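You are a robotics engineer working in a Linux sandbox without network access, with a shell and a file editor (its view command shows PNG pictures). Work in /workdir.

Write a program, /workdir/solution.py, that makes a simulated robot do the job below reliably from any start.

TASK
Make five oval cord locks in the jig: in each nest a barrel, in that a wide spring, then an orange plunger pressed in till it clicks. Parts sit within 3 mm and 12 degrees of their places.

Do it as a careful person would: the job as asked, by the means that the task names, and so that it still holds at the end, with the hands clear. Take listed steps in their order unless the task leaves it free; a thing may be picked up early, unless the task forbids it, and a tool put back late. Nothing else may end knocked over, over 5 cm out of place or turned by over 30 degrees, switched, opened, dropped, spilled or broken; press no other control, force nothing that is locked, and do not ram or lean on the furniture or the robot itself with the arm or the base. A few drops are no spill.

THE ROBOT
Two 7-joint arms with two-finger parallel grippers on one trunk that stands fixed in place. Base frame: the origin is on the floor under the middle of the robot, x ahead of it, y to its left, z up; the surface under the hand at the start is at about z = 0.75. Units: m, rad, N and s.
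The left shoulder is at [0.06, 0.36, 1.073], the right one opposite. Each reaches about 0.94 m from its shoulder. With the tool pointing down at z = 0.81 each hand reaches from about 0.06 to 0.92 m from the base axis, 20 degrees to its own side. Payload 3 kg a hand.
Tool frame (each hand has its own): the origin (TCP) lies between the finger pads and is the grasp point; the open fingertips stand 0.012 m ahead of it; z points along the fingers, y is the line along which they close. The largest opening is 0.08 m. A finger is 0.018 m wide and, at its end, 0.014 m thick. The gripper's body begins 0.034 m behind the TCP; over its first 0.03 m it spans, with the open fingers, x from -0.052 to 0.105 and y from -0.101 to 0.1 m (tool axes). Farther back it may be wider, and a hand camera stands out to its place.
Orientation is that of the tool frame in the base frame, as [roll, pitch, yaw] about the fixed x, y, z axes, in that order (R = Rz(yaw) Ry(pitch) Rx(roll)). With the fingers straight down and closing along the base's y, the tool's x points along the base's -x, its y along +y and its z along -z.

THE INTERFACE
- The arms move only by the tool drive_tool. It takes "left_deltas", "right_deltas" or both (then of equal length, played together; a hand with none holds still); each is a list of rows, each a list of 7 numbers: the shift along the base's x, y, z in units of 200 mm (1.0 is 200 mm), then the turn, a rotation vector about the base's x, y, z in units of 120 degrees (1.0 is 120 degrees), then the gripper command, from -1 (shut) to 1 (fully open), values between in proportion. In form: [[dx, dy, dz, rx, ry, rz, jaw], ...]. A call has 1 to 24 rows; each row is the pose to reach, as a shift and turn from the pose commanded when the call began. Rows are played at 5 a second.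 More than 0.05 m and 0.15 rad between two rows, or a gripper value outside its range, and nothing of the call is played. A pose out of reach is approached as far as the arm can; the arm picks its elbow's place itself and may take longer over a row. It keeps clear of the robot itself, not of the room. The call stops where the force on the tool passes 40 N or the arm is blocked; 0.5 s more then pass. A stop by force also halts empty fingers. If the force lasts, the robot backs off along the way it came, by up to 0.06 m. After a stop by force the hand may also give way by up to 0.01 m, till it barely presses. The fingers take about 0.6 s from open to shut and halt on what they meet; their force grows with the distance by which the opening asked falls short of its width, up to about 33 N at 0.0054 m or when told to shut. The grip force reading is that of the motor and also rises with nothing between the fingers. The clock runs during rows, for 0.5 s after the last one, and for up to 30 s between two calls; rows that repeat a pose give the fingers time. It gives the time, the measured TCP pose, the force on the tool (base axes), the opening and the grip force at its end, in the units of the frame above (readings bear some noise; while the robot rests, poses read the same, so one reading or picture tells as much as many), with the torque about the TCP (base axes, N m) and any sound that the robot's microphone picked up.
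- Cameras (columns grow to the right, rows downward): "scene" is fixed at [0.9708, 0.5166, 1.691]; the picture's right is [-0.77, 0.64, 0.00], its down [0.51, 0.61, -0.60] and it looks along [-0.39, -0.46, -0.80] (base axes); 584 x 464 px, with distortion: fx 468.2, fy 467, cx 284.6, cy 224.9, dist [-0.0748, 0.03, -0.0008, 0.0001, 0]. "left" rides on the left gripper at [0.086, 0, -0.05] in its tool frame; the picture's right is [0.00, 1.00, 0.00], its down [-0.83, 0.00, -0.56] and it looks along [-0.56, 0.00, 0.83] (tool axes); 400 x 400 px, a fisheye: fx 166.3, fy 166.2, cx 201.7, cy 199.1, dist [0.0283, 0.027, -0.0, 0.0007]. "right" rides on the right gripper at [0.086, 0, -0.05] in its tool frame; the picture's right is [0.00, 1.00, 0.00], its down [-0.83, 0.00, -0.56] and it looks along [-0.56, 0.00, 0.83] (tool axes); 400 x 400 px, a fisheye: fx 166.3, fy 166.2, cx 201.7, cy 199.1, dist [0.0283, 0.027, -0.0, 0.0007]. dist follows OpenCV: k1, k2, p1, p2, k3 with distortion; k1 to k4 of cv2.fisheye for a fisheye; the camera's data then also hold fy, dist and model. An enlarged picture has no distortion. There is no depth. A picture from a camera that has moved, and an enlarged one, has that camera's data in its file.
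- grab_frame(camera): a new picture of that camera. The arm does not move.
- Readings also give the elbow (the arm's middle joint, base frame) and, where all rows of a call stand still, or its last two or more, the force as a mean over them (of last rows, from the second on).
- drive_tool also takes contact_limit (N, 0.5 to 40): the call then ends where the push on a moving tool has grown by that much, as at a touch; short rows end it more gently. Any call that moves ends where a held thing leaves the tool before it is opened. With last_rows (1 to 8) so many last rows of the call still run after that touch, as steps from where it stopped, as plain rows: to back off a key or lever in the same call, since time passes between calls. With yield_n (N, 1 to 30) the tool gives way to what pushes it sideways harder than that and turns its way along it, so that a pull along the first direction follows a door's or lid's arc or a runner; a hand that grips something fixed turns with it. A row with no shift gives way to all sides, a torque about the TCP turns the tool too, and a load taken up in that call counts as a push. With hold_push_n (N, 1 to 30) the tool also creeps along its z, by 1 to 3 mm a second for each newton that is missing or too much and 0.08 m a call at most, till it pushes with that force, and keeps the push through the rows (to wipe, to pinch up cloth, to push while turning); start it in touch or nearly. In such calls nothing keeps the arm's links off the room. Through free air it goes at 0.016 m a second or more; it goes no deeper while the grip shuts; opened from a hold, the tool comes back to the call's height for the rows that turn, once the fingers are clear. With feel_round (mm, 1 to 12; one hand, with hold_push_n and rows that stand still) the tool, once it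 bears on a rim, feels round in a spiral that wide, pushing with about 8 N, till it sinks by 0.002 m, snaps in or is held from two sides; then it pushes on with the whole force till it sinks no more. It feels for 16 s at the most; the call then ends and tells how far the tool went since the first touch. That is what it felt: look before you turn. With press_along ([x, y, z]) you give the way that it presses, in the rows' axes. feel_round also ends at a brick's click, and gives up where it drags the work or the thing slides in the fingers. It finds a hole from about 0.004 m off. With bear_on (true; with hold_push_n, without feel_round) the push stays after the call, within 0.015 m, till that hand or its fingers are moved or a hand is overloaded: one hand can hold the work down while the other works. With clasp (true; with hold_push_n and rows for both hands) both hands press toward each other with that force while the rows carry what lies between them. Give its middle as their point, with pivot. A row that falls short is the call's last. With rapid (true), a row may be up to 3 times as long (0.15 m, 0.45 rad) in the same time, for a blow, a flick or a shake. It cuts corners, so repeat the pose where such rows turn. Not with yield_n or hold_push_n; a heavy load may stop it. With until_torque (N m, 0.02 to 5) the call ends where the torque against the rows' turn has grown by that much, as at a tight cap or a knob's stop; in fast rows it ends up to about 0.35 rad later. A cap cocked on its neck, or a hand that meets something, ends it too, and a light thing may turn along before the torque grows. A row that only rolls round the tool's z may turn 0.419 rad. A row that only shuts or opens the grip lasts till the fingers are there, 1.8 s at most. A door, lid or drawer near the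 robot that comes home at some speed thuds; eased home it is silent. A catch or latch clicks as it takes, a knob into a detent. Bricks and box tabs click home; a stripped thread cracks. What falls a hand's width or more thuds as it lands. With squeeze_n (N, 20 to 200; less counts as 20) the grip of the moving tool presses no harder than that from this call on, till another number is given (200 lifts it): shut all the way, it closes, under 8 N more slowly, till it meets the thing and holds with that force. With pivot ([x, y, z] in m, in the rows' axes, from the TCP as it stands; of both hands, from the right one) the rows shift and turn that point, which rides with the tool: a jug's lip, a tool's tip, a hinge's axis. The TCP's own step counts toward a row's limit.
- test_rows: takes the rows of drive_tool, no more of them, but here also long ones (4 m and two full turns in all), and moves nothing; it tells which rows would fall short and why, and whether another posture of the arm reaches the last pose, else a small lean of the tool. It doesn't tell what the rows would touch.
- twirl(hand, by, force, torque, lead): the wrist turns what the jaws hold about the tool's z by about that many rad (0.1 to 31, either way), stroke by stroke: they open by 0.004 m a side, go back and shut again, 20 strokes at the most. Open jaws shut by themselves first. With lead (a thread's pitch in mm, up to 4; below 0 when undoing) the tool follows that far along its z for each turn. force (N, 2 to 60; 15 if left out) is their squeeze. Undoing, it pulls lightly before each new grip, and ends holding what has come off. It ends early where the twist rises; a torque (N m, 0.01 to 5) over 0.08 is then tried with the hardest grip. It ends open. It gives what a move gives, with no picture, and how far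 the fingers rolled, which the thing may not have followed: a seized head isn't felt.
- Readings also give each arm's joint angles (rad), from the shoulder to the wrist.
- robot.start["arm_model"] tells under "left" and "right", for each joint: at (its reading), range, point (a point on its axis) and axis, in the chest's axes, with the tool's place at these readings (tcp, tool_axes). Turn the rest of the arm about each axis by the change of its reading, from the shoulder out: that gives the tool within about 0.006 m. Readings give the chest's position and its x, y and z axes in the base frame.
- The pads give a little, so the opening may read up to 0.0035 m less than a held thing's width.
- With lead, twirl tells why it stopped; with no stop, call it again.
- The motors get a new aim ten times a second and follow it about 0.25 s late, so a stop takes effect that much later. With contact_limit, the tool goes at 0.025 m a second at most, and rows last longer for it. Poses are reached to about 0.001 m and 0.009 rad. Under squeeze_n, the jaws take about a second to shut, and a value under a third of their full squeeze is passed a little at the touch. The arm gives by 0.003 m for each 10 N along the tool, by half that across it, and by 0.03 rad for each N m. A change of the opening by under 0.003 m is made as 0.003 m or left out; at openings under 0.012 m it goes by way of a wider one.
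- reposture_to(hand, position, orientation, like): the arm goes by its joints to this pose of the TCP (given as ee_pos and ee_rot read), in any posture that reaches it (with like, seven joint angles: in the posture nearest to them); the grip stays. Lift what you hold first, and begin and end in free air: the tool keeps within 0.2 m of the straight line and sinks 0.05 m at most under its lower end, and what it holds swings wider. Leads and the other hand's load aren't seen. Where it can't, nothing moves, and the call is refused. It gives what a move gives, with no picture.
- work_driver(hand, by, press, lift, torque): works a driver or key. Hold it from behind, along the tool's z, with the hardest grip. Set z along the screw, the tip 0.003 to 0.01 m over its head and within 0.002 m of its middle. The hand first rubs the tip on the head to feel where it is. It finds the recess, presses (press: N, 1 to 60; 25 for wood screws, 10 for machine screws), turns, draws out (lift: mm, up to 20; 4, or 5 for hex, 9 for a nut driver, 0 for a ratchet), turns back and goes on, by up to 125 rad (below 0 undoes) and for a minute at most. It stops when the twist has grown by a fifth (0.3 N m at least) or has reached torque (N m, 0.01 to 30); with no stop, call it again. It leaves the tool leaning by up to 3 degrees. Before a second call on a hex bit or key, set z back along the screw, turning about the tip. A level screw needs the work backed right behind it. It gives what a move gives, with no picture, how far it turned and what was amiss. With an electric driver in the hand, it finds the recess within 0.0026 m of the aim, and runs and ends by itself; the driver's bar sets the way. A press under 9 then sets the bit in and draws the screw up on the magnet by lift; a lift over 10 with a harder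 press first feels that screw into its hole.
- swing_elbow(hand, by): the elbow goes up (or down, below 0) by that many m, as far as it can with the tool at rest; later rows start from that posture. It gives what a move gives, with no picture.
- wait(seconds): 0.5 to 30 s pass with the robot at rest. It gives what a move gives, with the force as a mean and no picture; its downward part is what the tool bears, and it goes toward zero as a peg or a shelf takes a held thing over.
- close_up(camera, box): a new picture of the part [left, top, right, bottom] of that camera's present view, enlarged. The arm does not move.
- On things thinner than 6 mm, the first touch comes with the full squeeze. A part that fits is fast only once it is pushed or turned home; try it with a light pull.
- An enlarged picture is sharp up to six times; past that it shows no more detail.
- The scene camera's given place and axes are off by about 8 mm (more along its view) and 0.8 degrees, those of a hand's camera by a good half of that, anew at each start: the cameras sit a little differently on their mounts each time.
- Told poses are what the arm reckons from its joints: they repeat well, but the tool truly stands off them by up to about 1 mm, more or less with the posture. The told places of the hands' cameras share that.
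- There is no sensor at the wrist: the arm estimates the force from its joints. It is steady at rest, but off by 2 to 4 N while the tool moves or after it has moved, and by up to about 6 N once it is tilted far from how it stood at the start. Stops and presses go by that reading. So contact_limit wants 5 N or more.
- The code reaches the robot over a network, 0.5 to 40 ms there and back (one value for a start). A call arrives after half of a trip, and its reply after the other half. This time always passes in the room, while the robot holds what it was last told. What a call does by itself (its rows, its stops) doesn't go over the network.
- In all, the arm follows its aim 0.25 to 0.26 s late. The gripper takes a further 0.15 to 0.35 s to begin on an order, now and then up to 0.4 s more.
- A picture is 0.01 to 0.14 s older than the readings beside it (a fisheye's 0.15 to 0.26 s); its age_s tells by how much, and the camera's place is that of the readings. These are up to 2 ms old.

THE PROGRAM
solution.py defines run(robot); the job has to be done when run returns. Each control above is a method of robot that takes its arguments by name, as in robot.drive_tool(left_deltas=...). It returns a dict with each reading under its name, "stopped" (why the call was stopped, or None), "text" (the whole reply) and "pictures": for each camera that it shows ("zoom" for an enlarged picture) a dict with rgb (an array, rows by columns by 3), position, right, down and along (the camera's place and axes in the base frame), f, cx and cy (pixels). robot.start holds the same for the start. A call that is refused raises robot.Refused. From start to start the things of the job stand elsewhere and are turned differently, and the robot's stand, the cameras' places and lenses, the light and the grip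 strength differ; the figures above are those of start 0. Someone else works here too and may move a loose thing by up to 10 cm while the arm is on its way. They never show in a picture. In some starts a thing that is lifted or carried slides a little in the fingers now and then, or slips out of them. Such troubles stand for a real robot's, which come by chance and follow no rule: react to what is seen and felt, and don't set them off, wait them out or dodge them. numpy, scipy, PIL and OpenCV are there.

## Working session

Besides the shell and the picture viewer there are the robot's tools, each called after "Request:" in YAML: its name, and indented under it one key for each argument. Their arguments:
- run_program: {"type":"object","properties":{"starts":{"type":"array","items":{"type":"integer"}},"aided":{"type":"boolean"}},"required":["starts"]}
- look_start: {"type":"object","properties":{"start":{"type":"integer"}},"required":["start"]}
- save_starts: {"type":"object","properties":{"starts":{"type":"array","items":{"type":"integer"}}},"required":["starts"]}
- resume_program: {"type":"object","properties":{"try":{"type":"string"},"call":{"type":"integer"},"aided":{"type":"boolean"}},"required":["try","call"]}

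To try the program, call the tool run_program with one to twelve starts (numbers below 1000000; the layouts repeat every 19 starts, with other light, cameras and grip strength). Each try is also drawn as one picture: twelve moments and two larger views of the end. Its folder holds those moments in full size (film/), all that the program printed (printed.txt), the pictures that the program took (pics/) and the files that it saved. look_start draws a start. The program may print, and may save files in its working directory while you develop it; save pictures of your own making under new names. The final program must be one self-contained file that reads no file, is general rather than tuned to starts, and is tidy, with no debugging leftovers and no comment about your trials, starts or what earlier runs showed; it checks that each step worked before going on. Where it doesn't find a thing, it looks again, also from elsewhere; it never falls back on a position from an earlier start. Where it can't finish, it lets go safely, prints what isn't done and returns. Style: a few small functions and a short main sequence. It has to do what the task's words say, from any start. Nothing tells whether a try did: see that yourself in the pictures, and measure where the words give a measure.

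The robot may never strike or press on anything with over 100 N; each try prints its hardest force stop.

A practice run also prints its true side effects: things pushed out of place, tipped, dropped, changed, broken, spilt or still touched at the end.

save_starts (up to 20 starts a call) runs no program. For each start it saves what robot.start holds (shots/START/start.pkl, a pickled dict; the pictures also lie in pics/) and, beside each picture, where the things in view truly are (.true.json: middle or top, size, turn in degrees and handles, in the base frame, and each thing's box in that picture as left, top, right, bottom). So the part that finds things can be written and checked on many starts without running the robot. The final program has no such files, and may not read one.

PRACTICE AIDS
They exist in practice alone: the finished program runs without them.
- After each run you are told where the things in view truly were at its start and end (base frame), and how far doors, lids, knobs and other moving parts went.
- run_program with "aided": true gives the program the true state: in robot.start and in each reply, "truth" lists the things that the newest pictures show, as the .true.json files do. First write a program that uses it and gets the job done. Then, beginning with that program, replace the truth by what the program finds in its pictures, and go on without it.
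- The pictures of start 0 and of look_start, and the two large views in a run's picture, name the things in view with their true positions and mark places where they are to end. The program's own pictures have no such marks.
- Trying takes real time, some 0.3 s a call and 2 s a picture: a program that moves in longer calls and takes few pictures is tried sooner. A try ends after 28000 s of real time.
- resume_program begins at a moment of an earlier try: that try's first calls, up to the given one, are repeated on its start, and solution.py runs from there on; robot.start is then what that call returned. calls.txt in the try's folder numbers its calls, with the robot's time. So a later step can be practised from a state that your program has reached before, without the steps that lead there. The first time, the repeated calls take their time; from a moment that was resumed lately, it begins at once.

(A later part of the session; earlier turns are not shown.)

Request:
run_program:
  starts: [2]
  aided: true

```text
start 2: the program ran to its end; ended at 610 s after 332 calls; force stops 0; side effects: none; picture: runs/008_start2/film.png
truly, at the start (base frame, m): oval barrel middle [0.724, -0.028, 0.773], turned -29.0 degrees; wide spring middle [0.718, -0.151, 0.766], turned 146.0 degrees; oval barrel middle [0.779, 0.156, 0.775], turned -168.0 degrees; wide spring middle [0.659, -0.081, 0.766], turned 60.0 degrees; oval barrel middle [0.63, -0.138, 0.773], turned -66.0 degrees; wide spring middle [0.779, 0.29, 0.757], turned 43.0 degrees; oval barrel middle [0.628, -0.192, 0.773], turned 142.0 degrees; wide spring middle [0.602, 0.081, 0.757], turned -46.0 degrees; oval barrel middle [0.615, -0.33, 0.773], turned -100.0 degrees; wide spring middle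 [0.835, 0.063, 0.766], turned -176.0 degrees; oval plunger middle [0.769, -0.314, 0.766], turned -143.0 degrees; oval plunger middle [0.697, -0.281, 0.766], turned 118.0 degrees; oval plunger middle [0.63, 0.027, 0.766], turned 102.0 degrees; oval plunger middle [0.702, -0.204, 0.766], turned -138.0 degrees; oval plunger middle [0.732, -0.101, 0.766], turned -92.0 degrees; cord lock barrel middle [0.836, 0.302, 0.758], turned -149.0 degrees
truly, at the end (base frame, m): oval barrel middle [0.785, -0.024, 0.785], turned -89.0 degrees; oval barrel middle [0.785, 0.021, 0.785], turned -90.0 degrees; oval barrel middle [0.785, -0.069, 0.785], turned -89.0 degrees; oval barrel middle [0.785, -0.116, 0.785], turned 90.0 degrees; oval barrel middle [0.785, -0.162, 0.785], turned -90.0 degrees; oval plunger middle [0.769, -0.314, 0.766], turned -143.0 degrees; oval plunger middle [0.697, -0.281, 0.766], turned 118.0 degrees; oval plunger middle [0.63, 0.027, 0.766], turned 102.0 degrees; oval plunger middle [0.702, -0.204, 0.766], turned -138.0 degrees; oval plunger middle [0.732, -0.101, 0.766], turned -92.0 degrees; cord lock leaflet middle [0.866, -0.543, 0.883], turned -165.0 degrees; nest jig middle [0.785, -0.07, 0.77], turned -90.0 degrees; frosted stock box middle [1.021, -0.179, 0.82], turned -93.0 degrees; cord lock board middle [0.725, -0.07, 0.759], turned -90.0 degrees; cord lock plunger middle [0.885, -0.004, 0.754], turned -74.0 degrees; cord lock barrel middle [0.908, -0.005, 0.758], turned 121.0 degrees
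truly, parts that move: tall cupboard left door turns from 0 (shut) to 100 (open) degrees: 0 at the start, 0 to 0 on the way, 0 at the end
Trying again: no grip on the plunger is free.
Trying again: no grip on the plunger is free.
Trying again: no grip on the plunger is free.
Trying again: no grip on the plunger is free.
Trying again: no grip on the plunger is free.
Trying again: no grip on the plunger is free.
aborted
time 610 pics 128 cpu 108
```

```bash
cd /workdir && head -62 runs/008_start2/log.txt | cut -c1-190; echo ...; grep -n "PLAN\|test:" runs/008_start2/log.txt | cut -c1-190 | tail -32
```

```text
   7.1   fit #-1 find_jig/set_up JIG 0.35 [783.8 -71.  780.7] yaw 90 tilt 0 
  14.5   fit #2 find_jig JIG 0.80 [780.4 -69.2 781.4] yaw 90 tilt 0 
  18.1   fit #4 calibrate/set_up FINGERS 0.85 [ 626.4 -142.2  836.3] yaw 90 tilt 180 
  28.1   fit #6 calibrate/set_up FINGERS 0.83 [631.5   2.  831.9] yaw 90 tilt 180 
  34.4   fit #8 set_up JIG 0.89 [784.4 -69.5 780.6] yaw 90 tilt 0 
 106.6 SURVEY cpu 35 b0.71(778,157) b0.68(628,-192) b0.62(630,-138) b0.62(614,-330) b0.61(724,-28) p0.75(734,-100) p0.69(630,28) p0.66(699,-280) p0.62(770,-313) p0.58(702,-204) s0.85(601,81)
 116.0   fit #20 inspect BARREL 0.69 [ 614.7 -329.6  773.5] yaw -101 tilt 1 err [-0.3  0.4  0.5] yaw -1 tilt 1
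 116.0 PLAN barrel cpu 0.5 right yaw -11 lean 5 -> [ 784.3 -161.5  785.7] yaw -90 tilt 0 yaw -0 lean 6 held [-0.6 -0.  10. ]
 120.0   fit #21 pick/fit_one BARREL 0.79 [ 614.7 -329.8  773.5] yaw -100 tilt 1 err [-0.3  0.2  0.5] yaw -0 tilt 1
 123.0   lower left -0.5
 124.9   grip 0.0 -> 25.0 [-0.1  0.5  0.1  2.2 -0.2  0.3  0.4]
 126.4   fit #22 see_held/fit_one BARREL 0.76 [ 614.7 -329.9  803.7] yaw -100 tilt 1 err [-0.3  0.1  0.7] yaw -0 tilt 1
 130.2   fit #23 see_held/insert BARREL 0.77 [ 783.7 -161.3  820. ] yaw -90 tilt 0 err [-0.3  0.7  0. ] yaw -0 tilt -1
 130.2   fit #24 see_seat/insert NEST 0.81 [ 784.8 -161.7  785.7] yaw 90 tilt 0 
 132.6   fit #25 see_held/insert BARREL 0.74 [ 785.2 -161.8  799.7] yaw -90 tilt 0 err [-0.8  0.2 -0.3] yaw -0 tilt -1
 132.6   fit #26 see_seat/insert NEST 0.66 [ 784.7 -161.7  785.8] yaw 90 tilt 0 
 139.4   lower left 0.3
 141.3   grip 31.0 -> 30.8 [ 0.1  1.   0.2  1.4 -0.3  0.7  0.4]
 148.8   fit #28 see_fitted SUNK[BARREL] 0.77 [ 785.4 -161.4  785.4] yaw 90 tilt 0 err [0.4 0.6 0.4] yaw 0 tilt 0
 157.7   fit #30 inspect BARREL 0.68 [ 627.6 -191.5  774.1] yaw 141 tilt 1 err [-0.4  0.5  1.1] yaw -1 tilt 1
 157.7 PLAN barrel cpu 0.5 right yaw 51 lean 10 -> [ 784.3 -115.5  785.7] yaw 90 tilt 0 yaw -0 lean 10 held [0.7 0.  9.9]
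 162.7   fit #31 pick/fit_one BARREL 0.77 [ 627.6 -191.8  773.7] yaw 142 tilt 0 err [-0.4  0.2  0.7] yaw -0 tilt 0
 165.7   lower left 0.2
 167.6   grip 0.0 -> 25.0 [-0.2  0.6  0.4  2.1 -0.4  0.3 -0.4]
 169.1   fit #32 see_held/fit_one BARREL 0.72 [ 626.9 -192.1  803.6] yaw 142 tilt 0 err [-1.1 -0.1  0.6] yaw 0 tilt 0
 173.3   fit #33 see_held/insert BARREL 0.74 [ 784.9 -115.9  820.3] yaw 89 tilt 0 err [-0.1  0.1  0.3] yaw -1 tilt 0
 173.3   fit #34 see_seat/insert NEST 0.78 [ 785.  -115.9  785.7] yaw 90 tilt 0 
 175.7   fit #35 see_held/insert BARREL 0.68 [ 785.6 -115.6  799.1] yaw 90 tilt 0 err [-0.4  0.4  0.1] yaw -0 tilt -1
 175.7   fit #36 see_seat/insert NEST 0.64 [ 785.  -115.9  785.6] yaw 90 tilt 0 
 182.7   lower left -0.1
 184.6   grip 31.0 -> 30.8 [ 0.2  1.   0.1  1.4 -0.2  0.7  0.5]
 192.1   fit #38 see_fitted SUNK[BARREL] 0.75 [ 784.6 -115.3  785.3] yaw 90 tilt 0 err [-0.4  0.7  0.3] yaw 0 tilt 0
 200.6   fit #40 inspect BARREL 0.69 [ 629.8 -137.8  774.1] yaw 114 tilt 0 err [-0.2  0.2  1.1] yaw 0 tilt 0
 200.6 PLAN barrel cpu 0.5 right yaw 24 lean 10 -> [784.4 -69.5 785.7] yaw 90 tilt 0 yaw -0 lean 10 held [ 4.7 -0.   8.9]
 205.0   fit #41 pick/fit_one BARREL 0.78 [ 629.6 -137.8  773.8] yaw 114 tilt 0 err [-0.4  0.2  0.8] yaw 0 tilt 0
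 208.0   lower left -0.6
 209.7   grip 0.0 -> 25.0 [ 0.1  0.6  0.2  2.1 -0.3  0.3  0.2]
 211.2   fit #42 see_held/fit_one BARREL 0.77 [ 629.6 -137.9  803.7] yaw 114 tilt 1 err [-0.4  0.1 -0.3] yaw 0 tilt 1
 214.9   fit #43 see_held/insert BARREL 0.74 [784.1 -69.6 820.5] yaw 89 tilt 0 err [-0.9  0.4 -0.5] yaw 0 tilt -1
 214.9   fit #44 see_seat/insert NEST 0.84 [784.5 -69.8 785.7] yaw 90 tilt 0 
 217.3   fit #45 see_held/insert BARREL 0.71 [784.6 -70.  799.5] yaw 90 tilt 0 err [-0.4 -0.   0.5] yaw -0 tilt -1
 217.3   fit #46 see_seat/insert NEST 0.69 [784.4 -69.7 785.8] yaw 90 tilt 0 
 224.1   lower left 0.1
 225.8   grip 31.0 -> 30.8 [ 0.3  1.   0.1  1.2 -0.2  0.7  0.5]
 233.1   fit #48 see_fitted SUNK[BARREL] 0.73 [785.4 -69.4 785.5] yaw 90 tilt 0 err [-0.6  0.6  0.5] yaw 0 tilt 0
 242.8   fit #50 inspect BARREL 0.70 [723.8 -27.7 773.5] yaw 151 tilt 0 err [-0.2  0.3  0.5] yaw 0 tilt 0
 242.8 PLAN barrel cpu 0.5 right yaw 61 lean 10 -> [784.4 -23.5 785.7] yaw 90 tilt 0 yaw -0 lean 10 held [-4.3  0.  12.9]
 248.2   fit #51 pick/fit_one BARREL 0.78 [723.9 -27.5 773.5] yaw 151 tilt 0 err [-0.1  0.5  0.5] yaw 0 tilt 0
 251.2   lower left -0.4
 253.1   grip 0.0 -> 25.0 [ 0.1  1.   0.4  1.5 -0.4  0.6 -0.5]
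 254.6   fit #52 see_held/fit_one BARREL 0.75 [723.1 -27.9 804. ] yaw 152 tilt 1 err [-0.9  0.1  0. ] yaw 1 tilt 1
 259.0   fit #53 see_held/insert BARREL 0.77 [784.  -23.6 820.4] yaw 90 tilt 0 err [-1.   0.4  0.4] yaw 0 tilt -1
 259.0   fit #54 see_seat/insert NEST 0.79 [784.7 -23.6 785.7] yaw 90 tilt 0 
 261.4   fit #55 see_held/insert BARREL 0.75 [785.1 -23.9 799.8] yaw 89 tilt 0 err [-0.9  0.1 -0.2] yaw -0 tilt -1
 261.4   fit #56 see_seat/insert NEST 0.63 [784.8 -23.8 785.7] yaw 90 tilt 0 
 268.3   lower left -0.1
 270.2   grip 31.0 -> 30.8 [ 0.4  1.1  0.1  1.1 -0.2  0.8  0.6]
 277.5   fit #58 see_fitted SUNK[BARREL] 0.78 [785.4 -24.3 785.2] yaw 90 tilt 0 err [-0.6  0.7  0.2] yaw 0 tilt 0
 294.1   fit #60 inspect BARREL 0.78 [778.9 156.8 775. ] yaw -168 tilt 0 err [-0.1  0.8 -0. ] yaw -0 tilt 0
 294.1 PLAN barrel cpu 0.5 left yaw -78 lean 15 -> [784.5  22.5 785.7] yaw -90 tilt 0 yaw -0 lean 15 held [ 3.  -0.   9.9]
 299.9   fit #61 pick/fit_one BARREL 0.82 [778.9 156.7 774.9] yaw -168 tilt 1 err [-0.1  0.7 -0.1] yaw 0 tilt 1
 302.9   lower left 0.1
...
8: 116.0 PLAN barrel cpu 0.5 right yaw -11 lean 5 -> [ 784.3 -161.5  785.7] yaw -90 tilt 0 yaw -0 lean 6 held [-0.6 -0.  10. ]
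21: 157.7 PLAN barrel cpu 0.5 right yaw 51 lean 10 -> [ 784.3 -115.5  785.7] yaw 90 tilt 0 yaw -0 lean 10 held [0.7 0.  9.9]
34: 200.6 PLAN barrel cpu 0.5 right yaw 24 lean 10 -> [784.4 -69.5 785.7] yaw 90 tilt 0 yaw -0 lean 10 held [ 4.7 -0.   8.9]
47: 242.8 PLAN barrel cpu 0.5 right yaw 61 lean 10 -> [784.4 -23.5 785.7] yaw 90 tilt 0 yaw -0 lean 10 held [-4.3  0.  12.9]
60: 294.1 PLAN barrel cpu 0.5 left yaw -78 lean 15 -> [784.5  22.5 785.7] yaw -90 tilt 0 yaw -0 lean 15 held [ 3.  -0.   9.9]
73: 347.1 PLAN spring cpu 0.5 right yaw 51 lean 10 -> [ 785.5 -161.4  801.4] yaw -180 tilt 0 yaw 0 lean 9 held [-0.  0. 14.]
85: 386.5 PLAN spring cpu 0.4 right yaw 66 lean 10 -> [ 784.6 -115.2  801.3] yaw 90 tilt 0 yaw 15 lean 9 held [-5.  0. 14.]
97: 435.9 PLAN spring cpu 0.4 left yaw -19 lean 30 -> [785.5 -24.3 801.2] yaw -120 tilt 0 yaw -15 lean 29 held [ 9. -0. 14.]
109: 473.8 PLAN spring cpu 0.5 left yaw 7 lean 15 -> [785.6  22.4 801.3] yaw 30 tilt 0 yaw -30 lean 15 held [ 7. -0. 13.]
121: 513.7 PLAN spring cpu 0.4 left yaw 26 lean 20 -> [785.5 -69.4 801.5] yaw 60 tilt 0 yaw -30 lean 20 held [ 6. -0. 13.]
135: 563.8 PLAN plunger cpu 0.1 None
136: 563.8 PLAN plunger cpu 0.2 None
139: 571.4 PLAN plunger cpu 0.1 None
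140: 571.4 PLAN plunger cpu 0.2 None
143: 579.2 PLAN plunger cpu 0.1 None
144: 579.2 PLAN plunger cpu 0.2 None
147: 587.1 PLAN plunger cpu 0.1 None
148: 587.1 PLAN plunger cpu 0.2 None
151: 594.8 PLAN plunger cpu 0.1 None
152: 594.8 PLAN plunger cpu 0.2 None
155: 602.4 PLAN plunger cpu 0.1 None
156: 602.4 PLAN plunger cpu 0.2 None
159: 610.0 PLAN plunger cpu 0.1 None
160: 610.0 PLAN plunger cpu 0.2 None
```

```bash
cd /workdir && ls && wc -l src/*.py && cat build.sh
```

```text
build.sh
calf.py
calf2.py
calj.py
data.py
devlib.py
devtail.py
dv.py
fingers.pkl
layouts.pkl
lm.py
mont.py
mounts.pkl
pics
runs
shots
solution.py
src
start0
summ.py
sv.py
t0.py
t1.pkl
t1.py
t10.pkl
t10.py
t11.py
t12.py
t13.py
t2.py
t3.py
t4.py
t5.py
t6.py
t7.py
t8.py
t9.py
  180 src/a_shapes.py
  153 src/b_vision.py
   70 src/c_find.py
   76 src/d_bench.py
  181 src/e_arm.py
   77 src/f_plan.py
  260 src/g_main.py
  997 total
#!/bin/sh
cd /workdir; python - "$@" <<'PY'
import glob,sys
s='\n\n\n'.join(open(f).read().strip('\n') for f in sorted(glob.glob('src/*.py')))+'\n'
for extra in sys.argv[1:]: s+=open(extra).read()
compile(s,'solution.py','exec');open('solution.py','w').write(s);print(s.count('\n'),'lines')
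PY
```

```bash
cd /workdir && cat src/a_*.py src/b_*.py
```

```text
"""Assemble five oval cord locks in the jig: barrels, then springs, then plungers.

Lengths are in mm, angles in degrees, poses are 4x4 matrices.  A part's z axis points up
once it is fitted, its y axis lies along the oval's width, its x axis along the cord hole.
"""
from dataclasses import dataclass
from functools import cache, cached_property
from itertools import pairwise, product

import cv2
import numpy as np
from numpy.lib.stride_tricks import sliding_window_view
from scipy.spatial.transform import Rotation

# ---------------------------------------------------------------- poses

inv, norm = np.linalg.inv, np.linalg.norm
UP = np.array([0.0, 0.0, 1.0])


def pose(place=(0, 0, 0), yaw=0.0, tilt=0.0, spin=0.0):
    """A pose from a place and turns about z, the new y and the new z."""
    out = np.eye(4)
    out[:3, :3] = Rotation.from_euler("ZYZ", [yaw, tilt, spin], degrees=True).as_matrix()
    out[:3, 3] = place
    return out


def shifted(at, by):
    out = at.copy()
    out[:3, 3] += by
    return out


def turned(at, by):
    out = at.copy()
    out[:3, :3] = Rotation.from_rotvec(by, degrees=True).as_matrix() @ at[:3, :3]
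    return out


def apply(at, points):
    return np.asarray(points, float) @ at[:3, :3].T + at[:3, 3]


def unit(v):
    return v / (np.linalg.norm(v, axis=-1, keepdims=True) + 1e-12)


def difference(a, b):
    """The shift and the rotation vector that lead from pose b to pose a."""
    turn = Rotation.from_matrix(a[:3, :3] @ b[:3, :3].T).as_rotvec(degrees=True)
    return a[:3, 3] - b[:3, 3], turn


def tilt_of(at):
    return np.degrees(np.arccos(np.clip(at[2, 2], -1, 1)))


def bearing(v):
    return np.degrees(np.arctan2(v[1], v[0]))


# ---------------------------------------------------------------- shapes
# A shape's edges(eye) gives rows of a point and a short step along the visible edge there.


def trace(points):
    points = np.asarray(points, float)
    return np.hstack([(points[1:] + points[:-1]) / 2, np.diff(points, axis=0)])


def ring(a, b, centre, count=32):
    t = (np.arange(count) + 0.5) * 2 * np.pi / count
    step = np.c_[-a * np.sin(t), b * np.cos(t), 0 * t] * 2 * np.pi / count
    return np.hstack([np.c_[a * np.cos(t), b * np.sin(t), 0 * t] + centre, step])


class Wireframe:
    def __init__(self, pieces):
        self.rows = np.vstack(pieces)

    def edges(self, eye):
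        return self.rows


class OvalBody:
    """A turned profile of (z, half width), flattened to an oval, with a cord hole across it."""

    def __init__(self, name, colour, profile, flat, creases, hole, bore=((0, -1),)):
        self.name, self.colour, self.flat, self.bore = name, colour, flat, np.array(bore).T
        self.z, self.r = np.array(profile, float).T
        self.slopes = np.diff(self.r) / np.diff(self.z)
        self.rings = np.array([ring(r * flat, r, (0, 0, z)) for z, r in profile])
        t = np.linspace(0, 2 * np.pi, 21)
        y, z = hole[1] * np.cos(t), hole[0] + hole[1] * np.sin(t)
        rims = [trace(np.c_[side * flat * np.sqrt(r ** 2 - y ** 2), y, z]) for side in (1, -1)
                for r in (np.interp(z, self.z, self.r), np.interp(z, *self.bore)) if r[0] > 0]
        self.creases = np.vstack(rims + [ring(r * flat, r, (0, 0, z)) for z, r in creases])

    def contains(self, points, skin=0.12):
        x, y, z = np.moveaxis(points, -1, 0)
        r = np.hypot(x / self.flat, y)
        return (r < np.interp(z, self.z, self.r, 0, 0) - skin) & (r > np.interp(z, *self.bore, -1) + skin)

    def edges(self, eye):
        squash = np.array([self.flat, 1, 1])
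        ex, ey, ez = eye / squash
        z = np.arange(self.z[0] + 0.5, self.z[-1], 1.5)
        r, slope = np.interp(z, self.z, self.r), self.slopes[np.searchsorted(self.z, z) - 1]
        cosine = (r + slope * (ez - z)) / (np.hypot(ex, ey) + 1e-9)
        z, r, slope, cosine = np.array([z, r, slope, cosine])[:, abs(cosine) < 1]
        rows = [self.creases]
        for side in (1, -1):
            t = np.arctan2(ey, ex) + side * np.arccos(cosine)
            out = np.c_[self.flat * np.cos(t), np.sin(t)]
            rows.append(np.c_[r[:, None] * out, z, 1.5 * slope[:, None] * out, 1.5 + 0 * z])
        points = self.rings[..., :3] / squash
        outward = (points[..., :2] * ([ex, ey] - points[..., :2])).sum(-1) / self.r[:, None]
        slopes, rise = np.r_[1e3, self.slopes, -1e3][:, None], (ez - self.z)[:, None]
        rows.append(self.rings[(outward > slopes[:-1] * rise) != (outward > slopes[1:] * rise)])
        rows = np.vstack(rows)
        rays = rows[:, :3] + np.r_[0.7, 1.5, 3:27:2][:, None, None] * unit(eye - rows[:, :3])
        return rows[~self.contains(rays).any(0)]


class Coil:
    """A wire that has risen to the given heights after the given turns."""

    def __init__(self, name, radius, wire, turns, heights):
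        self.name, self.wire, self.flat = name, wire, 1.0
        self.z, self.r = np.array([heights[0] - wire, heights[-1] + wire]), np.full(2, radius + wire)
        t = np.linspace(0, turns[-1], 89)
        self.rows = trace(np.c_[radius * np.cos(2 * np.pi * t), radius * np.sin(2 * np.pi * t),
                                np.interp(t, turns, heights)])

    def edges(self, eye):
        points, steps = np.hsplit(self.rows, 2)
        aside = self.wire * unit(np.cross(steps, eye - points))
        return np.vstack([np.c_[points + aside, steps], np.c_[points - aside, -steps]])

    def glints(self, eye, up):
        """The stretches of wire that lie level enough to shine."""
        return self.rows[abs(unit(self.rows[:, 3:]) @ up) < 0.7]


class Sunk:
    """A shape that is hidden below a height."""

    def __init__(self, shape, level):
        self.shape, self.level = shape, level

    def edges(self, eye):
        rows = self.shape.edges(eye)
        return rows[rows[:, 2] > self.level]


BARREL = OvalBody("barrel", "grey",
                  [(-14.5, 10.4), (-13.3, 11.2), (-7, 12.7), (0, 13), (7, 12.65), (14.5, 11.4)],
                  0.82, creases=[(-14.5, 10.4), (14.5, 11.4), (14.5, 9.35), (13.3, 8.5)],
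                  hole=(1.8, 3.7), bore=[(-12, 8.5), (13.3, 8.5), (14.5, 9.35)])
PLUNGER = OvalBody("plunger", "orange",
                   [(-14, 7.1), (-12.6, 8.1), (6, 8.1), (6.01, 10.2), (12.5, 10.2), (14.1, 8.9)],
                   0.81, creases=[(6, 10.2)], hole=(-6.5, 3.3))
SPRING = Coil("spring", 5.48, 0.35, turns=[0, 0.7, 4.8, 5.5], heights=[-7.25, -6.45, 6.45, 7.25])

NESTS = [46.0 * k for k in range(-2, 3)]
NEST = Wireframe([ring(12.2, 14.6, (0, 0, -4.8), 48)])
JIG_CORNERS = np.array([(30, 125, 0), (-30, 125, 0), (-30, -125, 0), (30, -125, 0)])
JIG = Wireframe([ring(12.2, 14.6, (0, y, 0)) for y in NESTS]
                + [trace(np.linspace(a, b, int(norm(a - b) / 4)))
                   for a, b in zip(JIG_CORNERS, np.roll(JIG_CORNERS, 1, 0))])
# The edges of a finger that the hand's camera sees; tool axes, y counted from the pad's face.
FINGER_EDGES = np.array([[(7.62, 1.5, 10.32), (7.7, 12, 10.36)], [(8.83, 9.39, -5.49), (8.76, 9.35, 9)],
                         [(9, 14.09, -5.5), (8.95, 14, 9)], [(8, 8.01, -6.12), (-8, 7.9, -6.2)],
                         [(-8.54, 0.51, -5.78), (-8.66, 7.51, -5.92)],
                         [(9.14, 16.34, -7.8), (9.68, 21.19, -15.91)],
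                         [(-9.11, 8.96, -8.02), (-9.78, 14.05, -16.99)]])

FINGERS = Wireframe([trace(np.linspace(*(edge + [0, 40, 0]) * [1, side, 1], 7))
                     for edge in FINGER_EDGES for side in (1, -1)])

# ---------------------------------------------------------------- fitting shapes to pictures


class View:
    """A pinhole picture; the camera pose's axes are right, down and along."""

    def __init__(self, rgb, camera, f, centre):
        self.rgb, self.camera, self.f, self.centre = rgb, camera, f, np.array(centre, float)
        self.eye = camera[:3, 3]
        smooth = cv2.GaussianBlur(rgb.astype(np.float32), (0, 0), 0.9)
        self.gx, self.gy = (cv2.Sobel(smooth, -1, *d) / 8 for d in ((1, 0), (0, 1)))
        self.grain = 1.2 + 2.5 * np.sqrt(np.percentile((self.gx ** 2 + self.gy ** 2).sum(2), 25))
        red, green, self.blue = cv2.split(smooth)
        reddish, yellowish = (red - green) / (red + 20), (green - self.blue) / (red + 20)
        self.colours = {"orange": (reddish > 0.32) & (yellowish > 0.09),
                        "grey": (reddish < 0.32) & (yellowish < 0.09) & (green < 170)}

    def project(self, points):
        seen = (points - self.eye) @ self.camera[:3, :3]
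        return seen[..., :2] / seen[..., 2:].clip(1) * self.f + self.centre

    def hit(self, pixel, point, normal=UP):
        """Where a pixel's ray meets the plane through a point."""
        ray = self.camera[:3, :3] @ np.r_[(pixel - self.centre) / self.f, 1]
        return self.eye + ray * ((point - self.eye) @ normal) / (ray @ normal)

    def scale(self, point):
        """Pixels per mm at a point."""
        return self.f / ((point - self.eye) @ self.camera[:3, 2]).clip(1)

    def shows(self, pixels, margin=2):
        return ((pixels > margin) & (pixels < np.array(self.rgb.shape[1::-1]) - margin)).all(-1)

    def sample(self, picture, points):
        u, v = np.rint(self.project(points)).astype(int).T
        return picture[v.clip(0, len(picture) - 1), u.clip(0, picture.shape[1] - 1)]

    def from_above(self, f, size):
        """The picture as it would be with the camera turned to look straight down."""
        level = View(self.rgb, pose(self.eye, 90, 180), f, (size / 2, size / 2))
        corners = self.eye + self.camera[:3, 2] * 500 + JIG_CORNERS
        warp = cv2.getPerspectiveTransform(*(np.float32(v.project(corners)) for v in (self, level)))
        return View(cv2.warpPerspective(self.rgb, warp, (size, size)), level.camera, f, level.centre)

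    def outline(self, shape, at):
        """The shape's visible edge points, their pixels, edge normals and lengths in mm."""
        rows = shape.edges((self.eye - at[:3, 3]) @ at[:3, :3])
        points = apply(at, rows[:, :3])
        pixels = self.project(points)
        step = (self.project(apply(at, rows[:, :3] + rows[:, 3:] / 100)) - pixels) * 100
        lengths = norm(step, axis=1) / self.scale(points)
        cell = np.unique(pixels // (2 * self.scale(at[:3, 3])) @ [1, 1e4], return_inverse=True)[1]
        crowding = (np.bincount(cell, lengths)[cell] / 2.4).clip(1)  # edges that coincide count once
        return points, pixels, unit(step[:, ::-1] * [-1, 1]), lengths / crowding

    @cached_property
    def directions(self):
        """Edge directions as vectors at twice the angle: length 1 on any clear edge, else 0."""
        xx, yy, xy = (cv2.GaussianBlur(p.sum(2), (0, 0), 0.8)
                      for p in (self.gx ** 2, self.gy ** 2, self.gx * self.gy))
        return np.float32(np.dstack([xx - yy, 2 * xy]) / (xx + yy + self.grain ** 2)[..., None])

    def nearest_edges(self, shape, pixels, normals, reach):
        """How far along each normal the best edge lies, and how clear it is (0 to 1)."""
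        offsets = np.arange(-np.ceil(reach) - 1, np.ceil(reach) + 2)
        where = (pixels[:, None] + offsets[:, None] * normals[:, None]).astype(np.float32)
        gx, gy = (cv2.remap(g, where, None, cv2.INTER_LINEAR) for g in (self.gx, self.gy))
        nx, ny = normals.T[..., None, None]
        across, along = ((g ** 2).sum(2) for g in (gx * nx + gy * ny, gx * ny - gy * nx))
        clear = ((across - 4 * along) / (across + along + self.grain ** 2)).clip(0)[:, 1:-1]
        a, b, c = (np.sqrt(across[:, k:k + len(offsets) - 2]) for k in range(3))
        clear *= (b >= a) & (b > c)
        if shape is SPRING:  # steel is brighter in blue than what lies behind it
            clear *= (gx * nx + gy * ny)[:, 1:-1, 2] < 0
        offsets = offsets[1:-1] + ((c - a) / (2 * (2 * b - a - c).clip(1e-6))).clip(-0.5, 0.5)
        best = np.arange(len(pixels)), (clear * b ** 0.25 * np.exp(-(offsets / reach) ** 2)).argmax(1)
        return offsets[best], clear[best]

    def edge_votes(self, shape, guesses, span, stride):
        """For each guess, how well its edges match at every stride of a shift by up to span pixels."""
        field = np.pad(cv2.GaussianBlur(self.directions, (0, 0), stride), [(span,), (span,), (0,)])
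        windows = sliding_window_view(field, (2 * span + 1,) * 2, (0, 1))[..., ::stride, ::stride]
        for at in guesses:
            _, pixels, normals, lengths = self.outline(shape, at)
            inside = self.shows(pixels)
            (u, v), (nx, ny) = np.rint(pixels[inside]).astype(int).T, normals[inside].T
            weights = np.float32(np.c_[nx * nx - ny * ny, 2 * nx * ny] * lengths[inside, None])
            yield np.tensordot(weights, windows[v, u], 2) / np.sqrt(lengths.sum())

    def wire_votes(self, shape, at, span):
        """How well a drawing of the wire's glints matches at every shift by up to span pixels."""
        centre, scale = self.project(at[:3, 3]), self.scale(at[:3, 3])
        rows = shape.glints(apply(inv(at), self.eye), at[2, :3])
        wire = self.project(apply(at, rows[:, None, :3] + rows[:, None, 3:] * [[-0.5], [0.5]])) - centre
        size = np.int32(2 * abs(wire).max((0, 1), initial=0) + 4 * scale).clip(8, 400)
        drawing = np.zeros(3 * size[::-1], np.float32)
        cv2.polylines(drawing, np.int32(3 * (wire + size / 2)), False, 1, max(1, round(2 * scale)))
        drawing = cv2.GaussianBlur(cv2.resize(drawing, size, interpolation=cv2.INTER_AREA), (0, 0), 0.9)
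        patch = cv2.getRectSubPix(self.blue, size + 2 * span, centre)
        patch, drawing = (p - 0.9 * cv2.blur(p, (int(3 * scale) | 1,) * 2) for p in (patch, drawing))
        patch[::2] += 8  # stripes keep a plain surface from correlating
        return cv2.matchTemplate(patch, drawing, cv2.TM_CCOEFF_NORMED)


def slide(shape, view, guesses, reach, keep, step=0.5, normal=UP):
    """Shift each guess within a plane to where it matches the picture; give the best few."""
    scale = view.scale(guesses[0][:3, 3])
    span, stride = int(reach * scale) + 1, 1 if shape is SPRING else max(1, round(step * scale))
    tables = ((view.wire_votes(shape, at, span) for at in guesses) if shape is SPRING
              else view.edge_votes(shape, guesses, span, stride))
    found = []
    for at, votes in zip(guesses, tables):
        place, shift = at[:3, 3], np.array(cv2.minMaxLoc(votes)[3]) * stride - span
        found.append((votes.max(), shifted(at, view.hit(view.project(place) + shift, place, normal) - place)))
    return [at for _, at in sorted(found, key=lambda f: -f[0])[:keep]]


def refine(shape, views, at, slack, reach=1.5, prior=None):
    """Pull the pose onto the edges; slack tells how loosely the prior holds along and about x, y, z."""
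    prior, hold = at if prior is None else prior, np.diag(1 / np.array(slack, float))
    for span in np.geomspace(0.7 if shape is SPRING else reach, 0.15, 7):
        rows, wanted = [hold], [hold @ np.concatenate(difference(prior, at))]
        for view in views:
            points, pixels, normals, lengths = view.outline(shape, at)
            limit = max(span * view.scale(at[:3, 3]), 1.5)
            offsets, clear = view.nearest_edges(shape, pixels, normals, limit)
            depth = -(normals * (pixels - view.centre)).sum(1) / view.f
            pull = np.c_[normals, depth] @ view.camera[:3, :3].T * view.scale(points)[:, None]
            weight = np.sqrt(clear * lengths / (1 + (2.5 * offsets / limit) ** 2)) / limit
            rows.append(np.c_[pull, np.radians(np.cross(points - at[:3, 3], pull))] * weight[:, None])
            wanted.append(offsets * weight)
        step = np.linalg.lstsq(np.vstack(rows), np.concatenate(wanted), rcond=None)[0]
        at = turned(shifted(at, step[:3]), step[3:])
    return at


def agreement(shape, view, at):
    """How well a picture confirms the shape at this pose, from 0 to 1."""
    if shape is SPRING:
        return view.wire_votes(shape, at, 1).max()
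    _, pixels, normals, lengths = view.outline(shape, at)
    limit = max(0.25 * view.scale(at[:3, 3]), 1.0)
    offsets, clear = view.nearest_edges(shape, pixels, normals, limit * 1.5)
    confirmed = np.minimum(2 * clear, 1) * np.exp(-0.5 * (offsets / limit) ** 2)
    return confirmed @ lengths / (lengths[view.shows(pixels)].sum() + 10)


def best_fit(shape, views, guesses, slack, **options):
    """The best of the refined guesses, with its agreement."""
    poses = [refine(shape, views, at, slack, **options) for at in guesses]
    scores = [np.mean([agreement(shape, view, at) for view in views]) for at in poses]
    return poses[np.argmax(scores)], max(scores)
```

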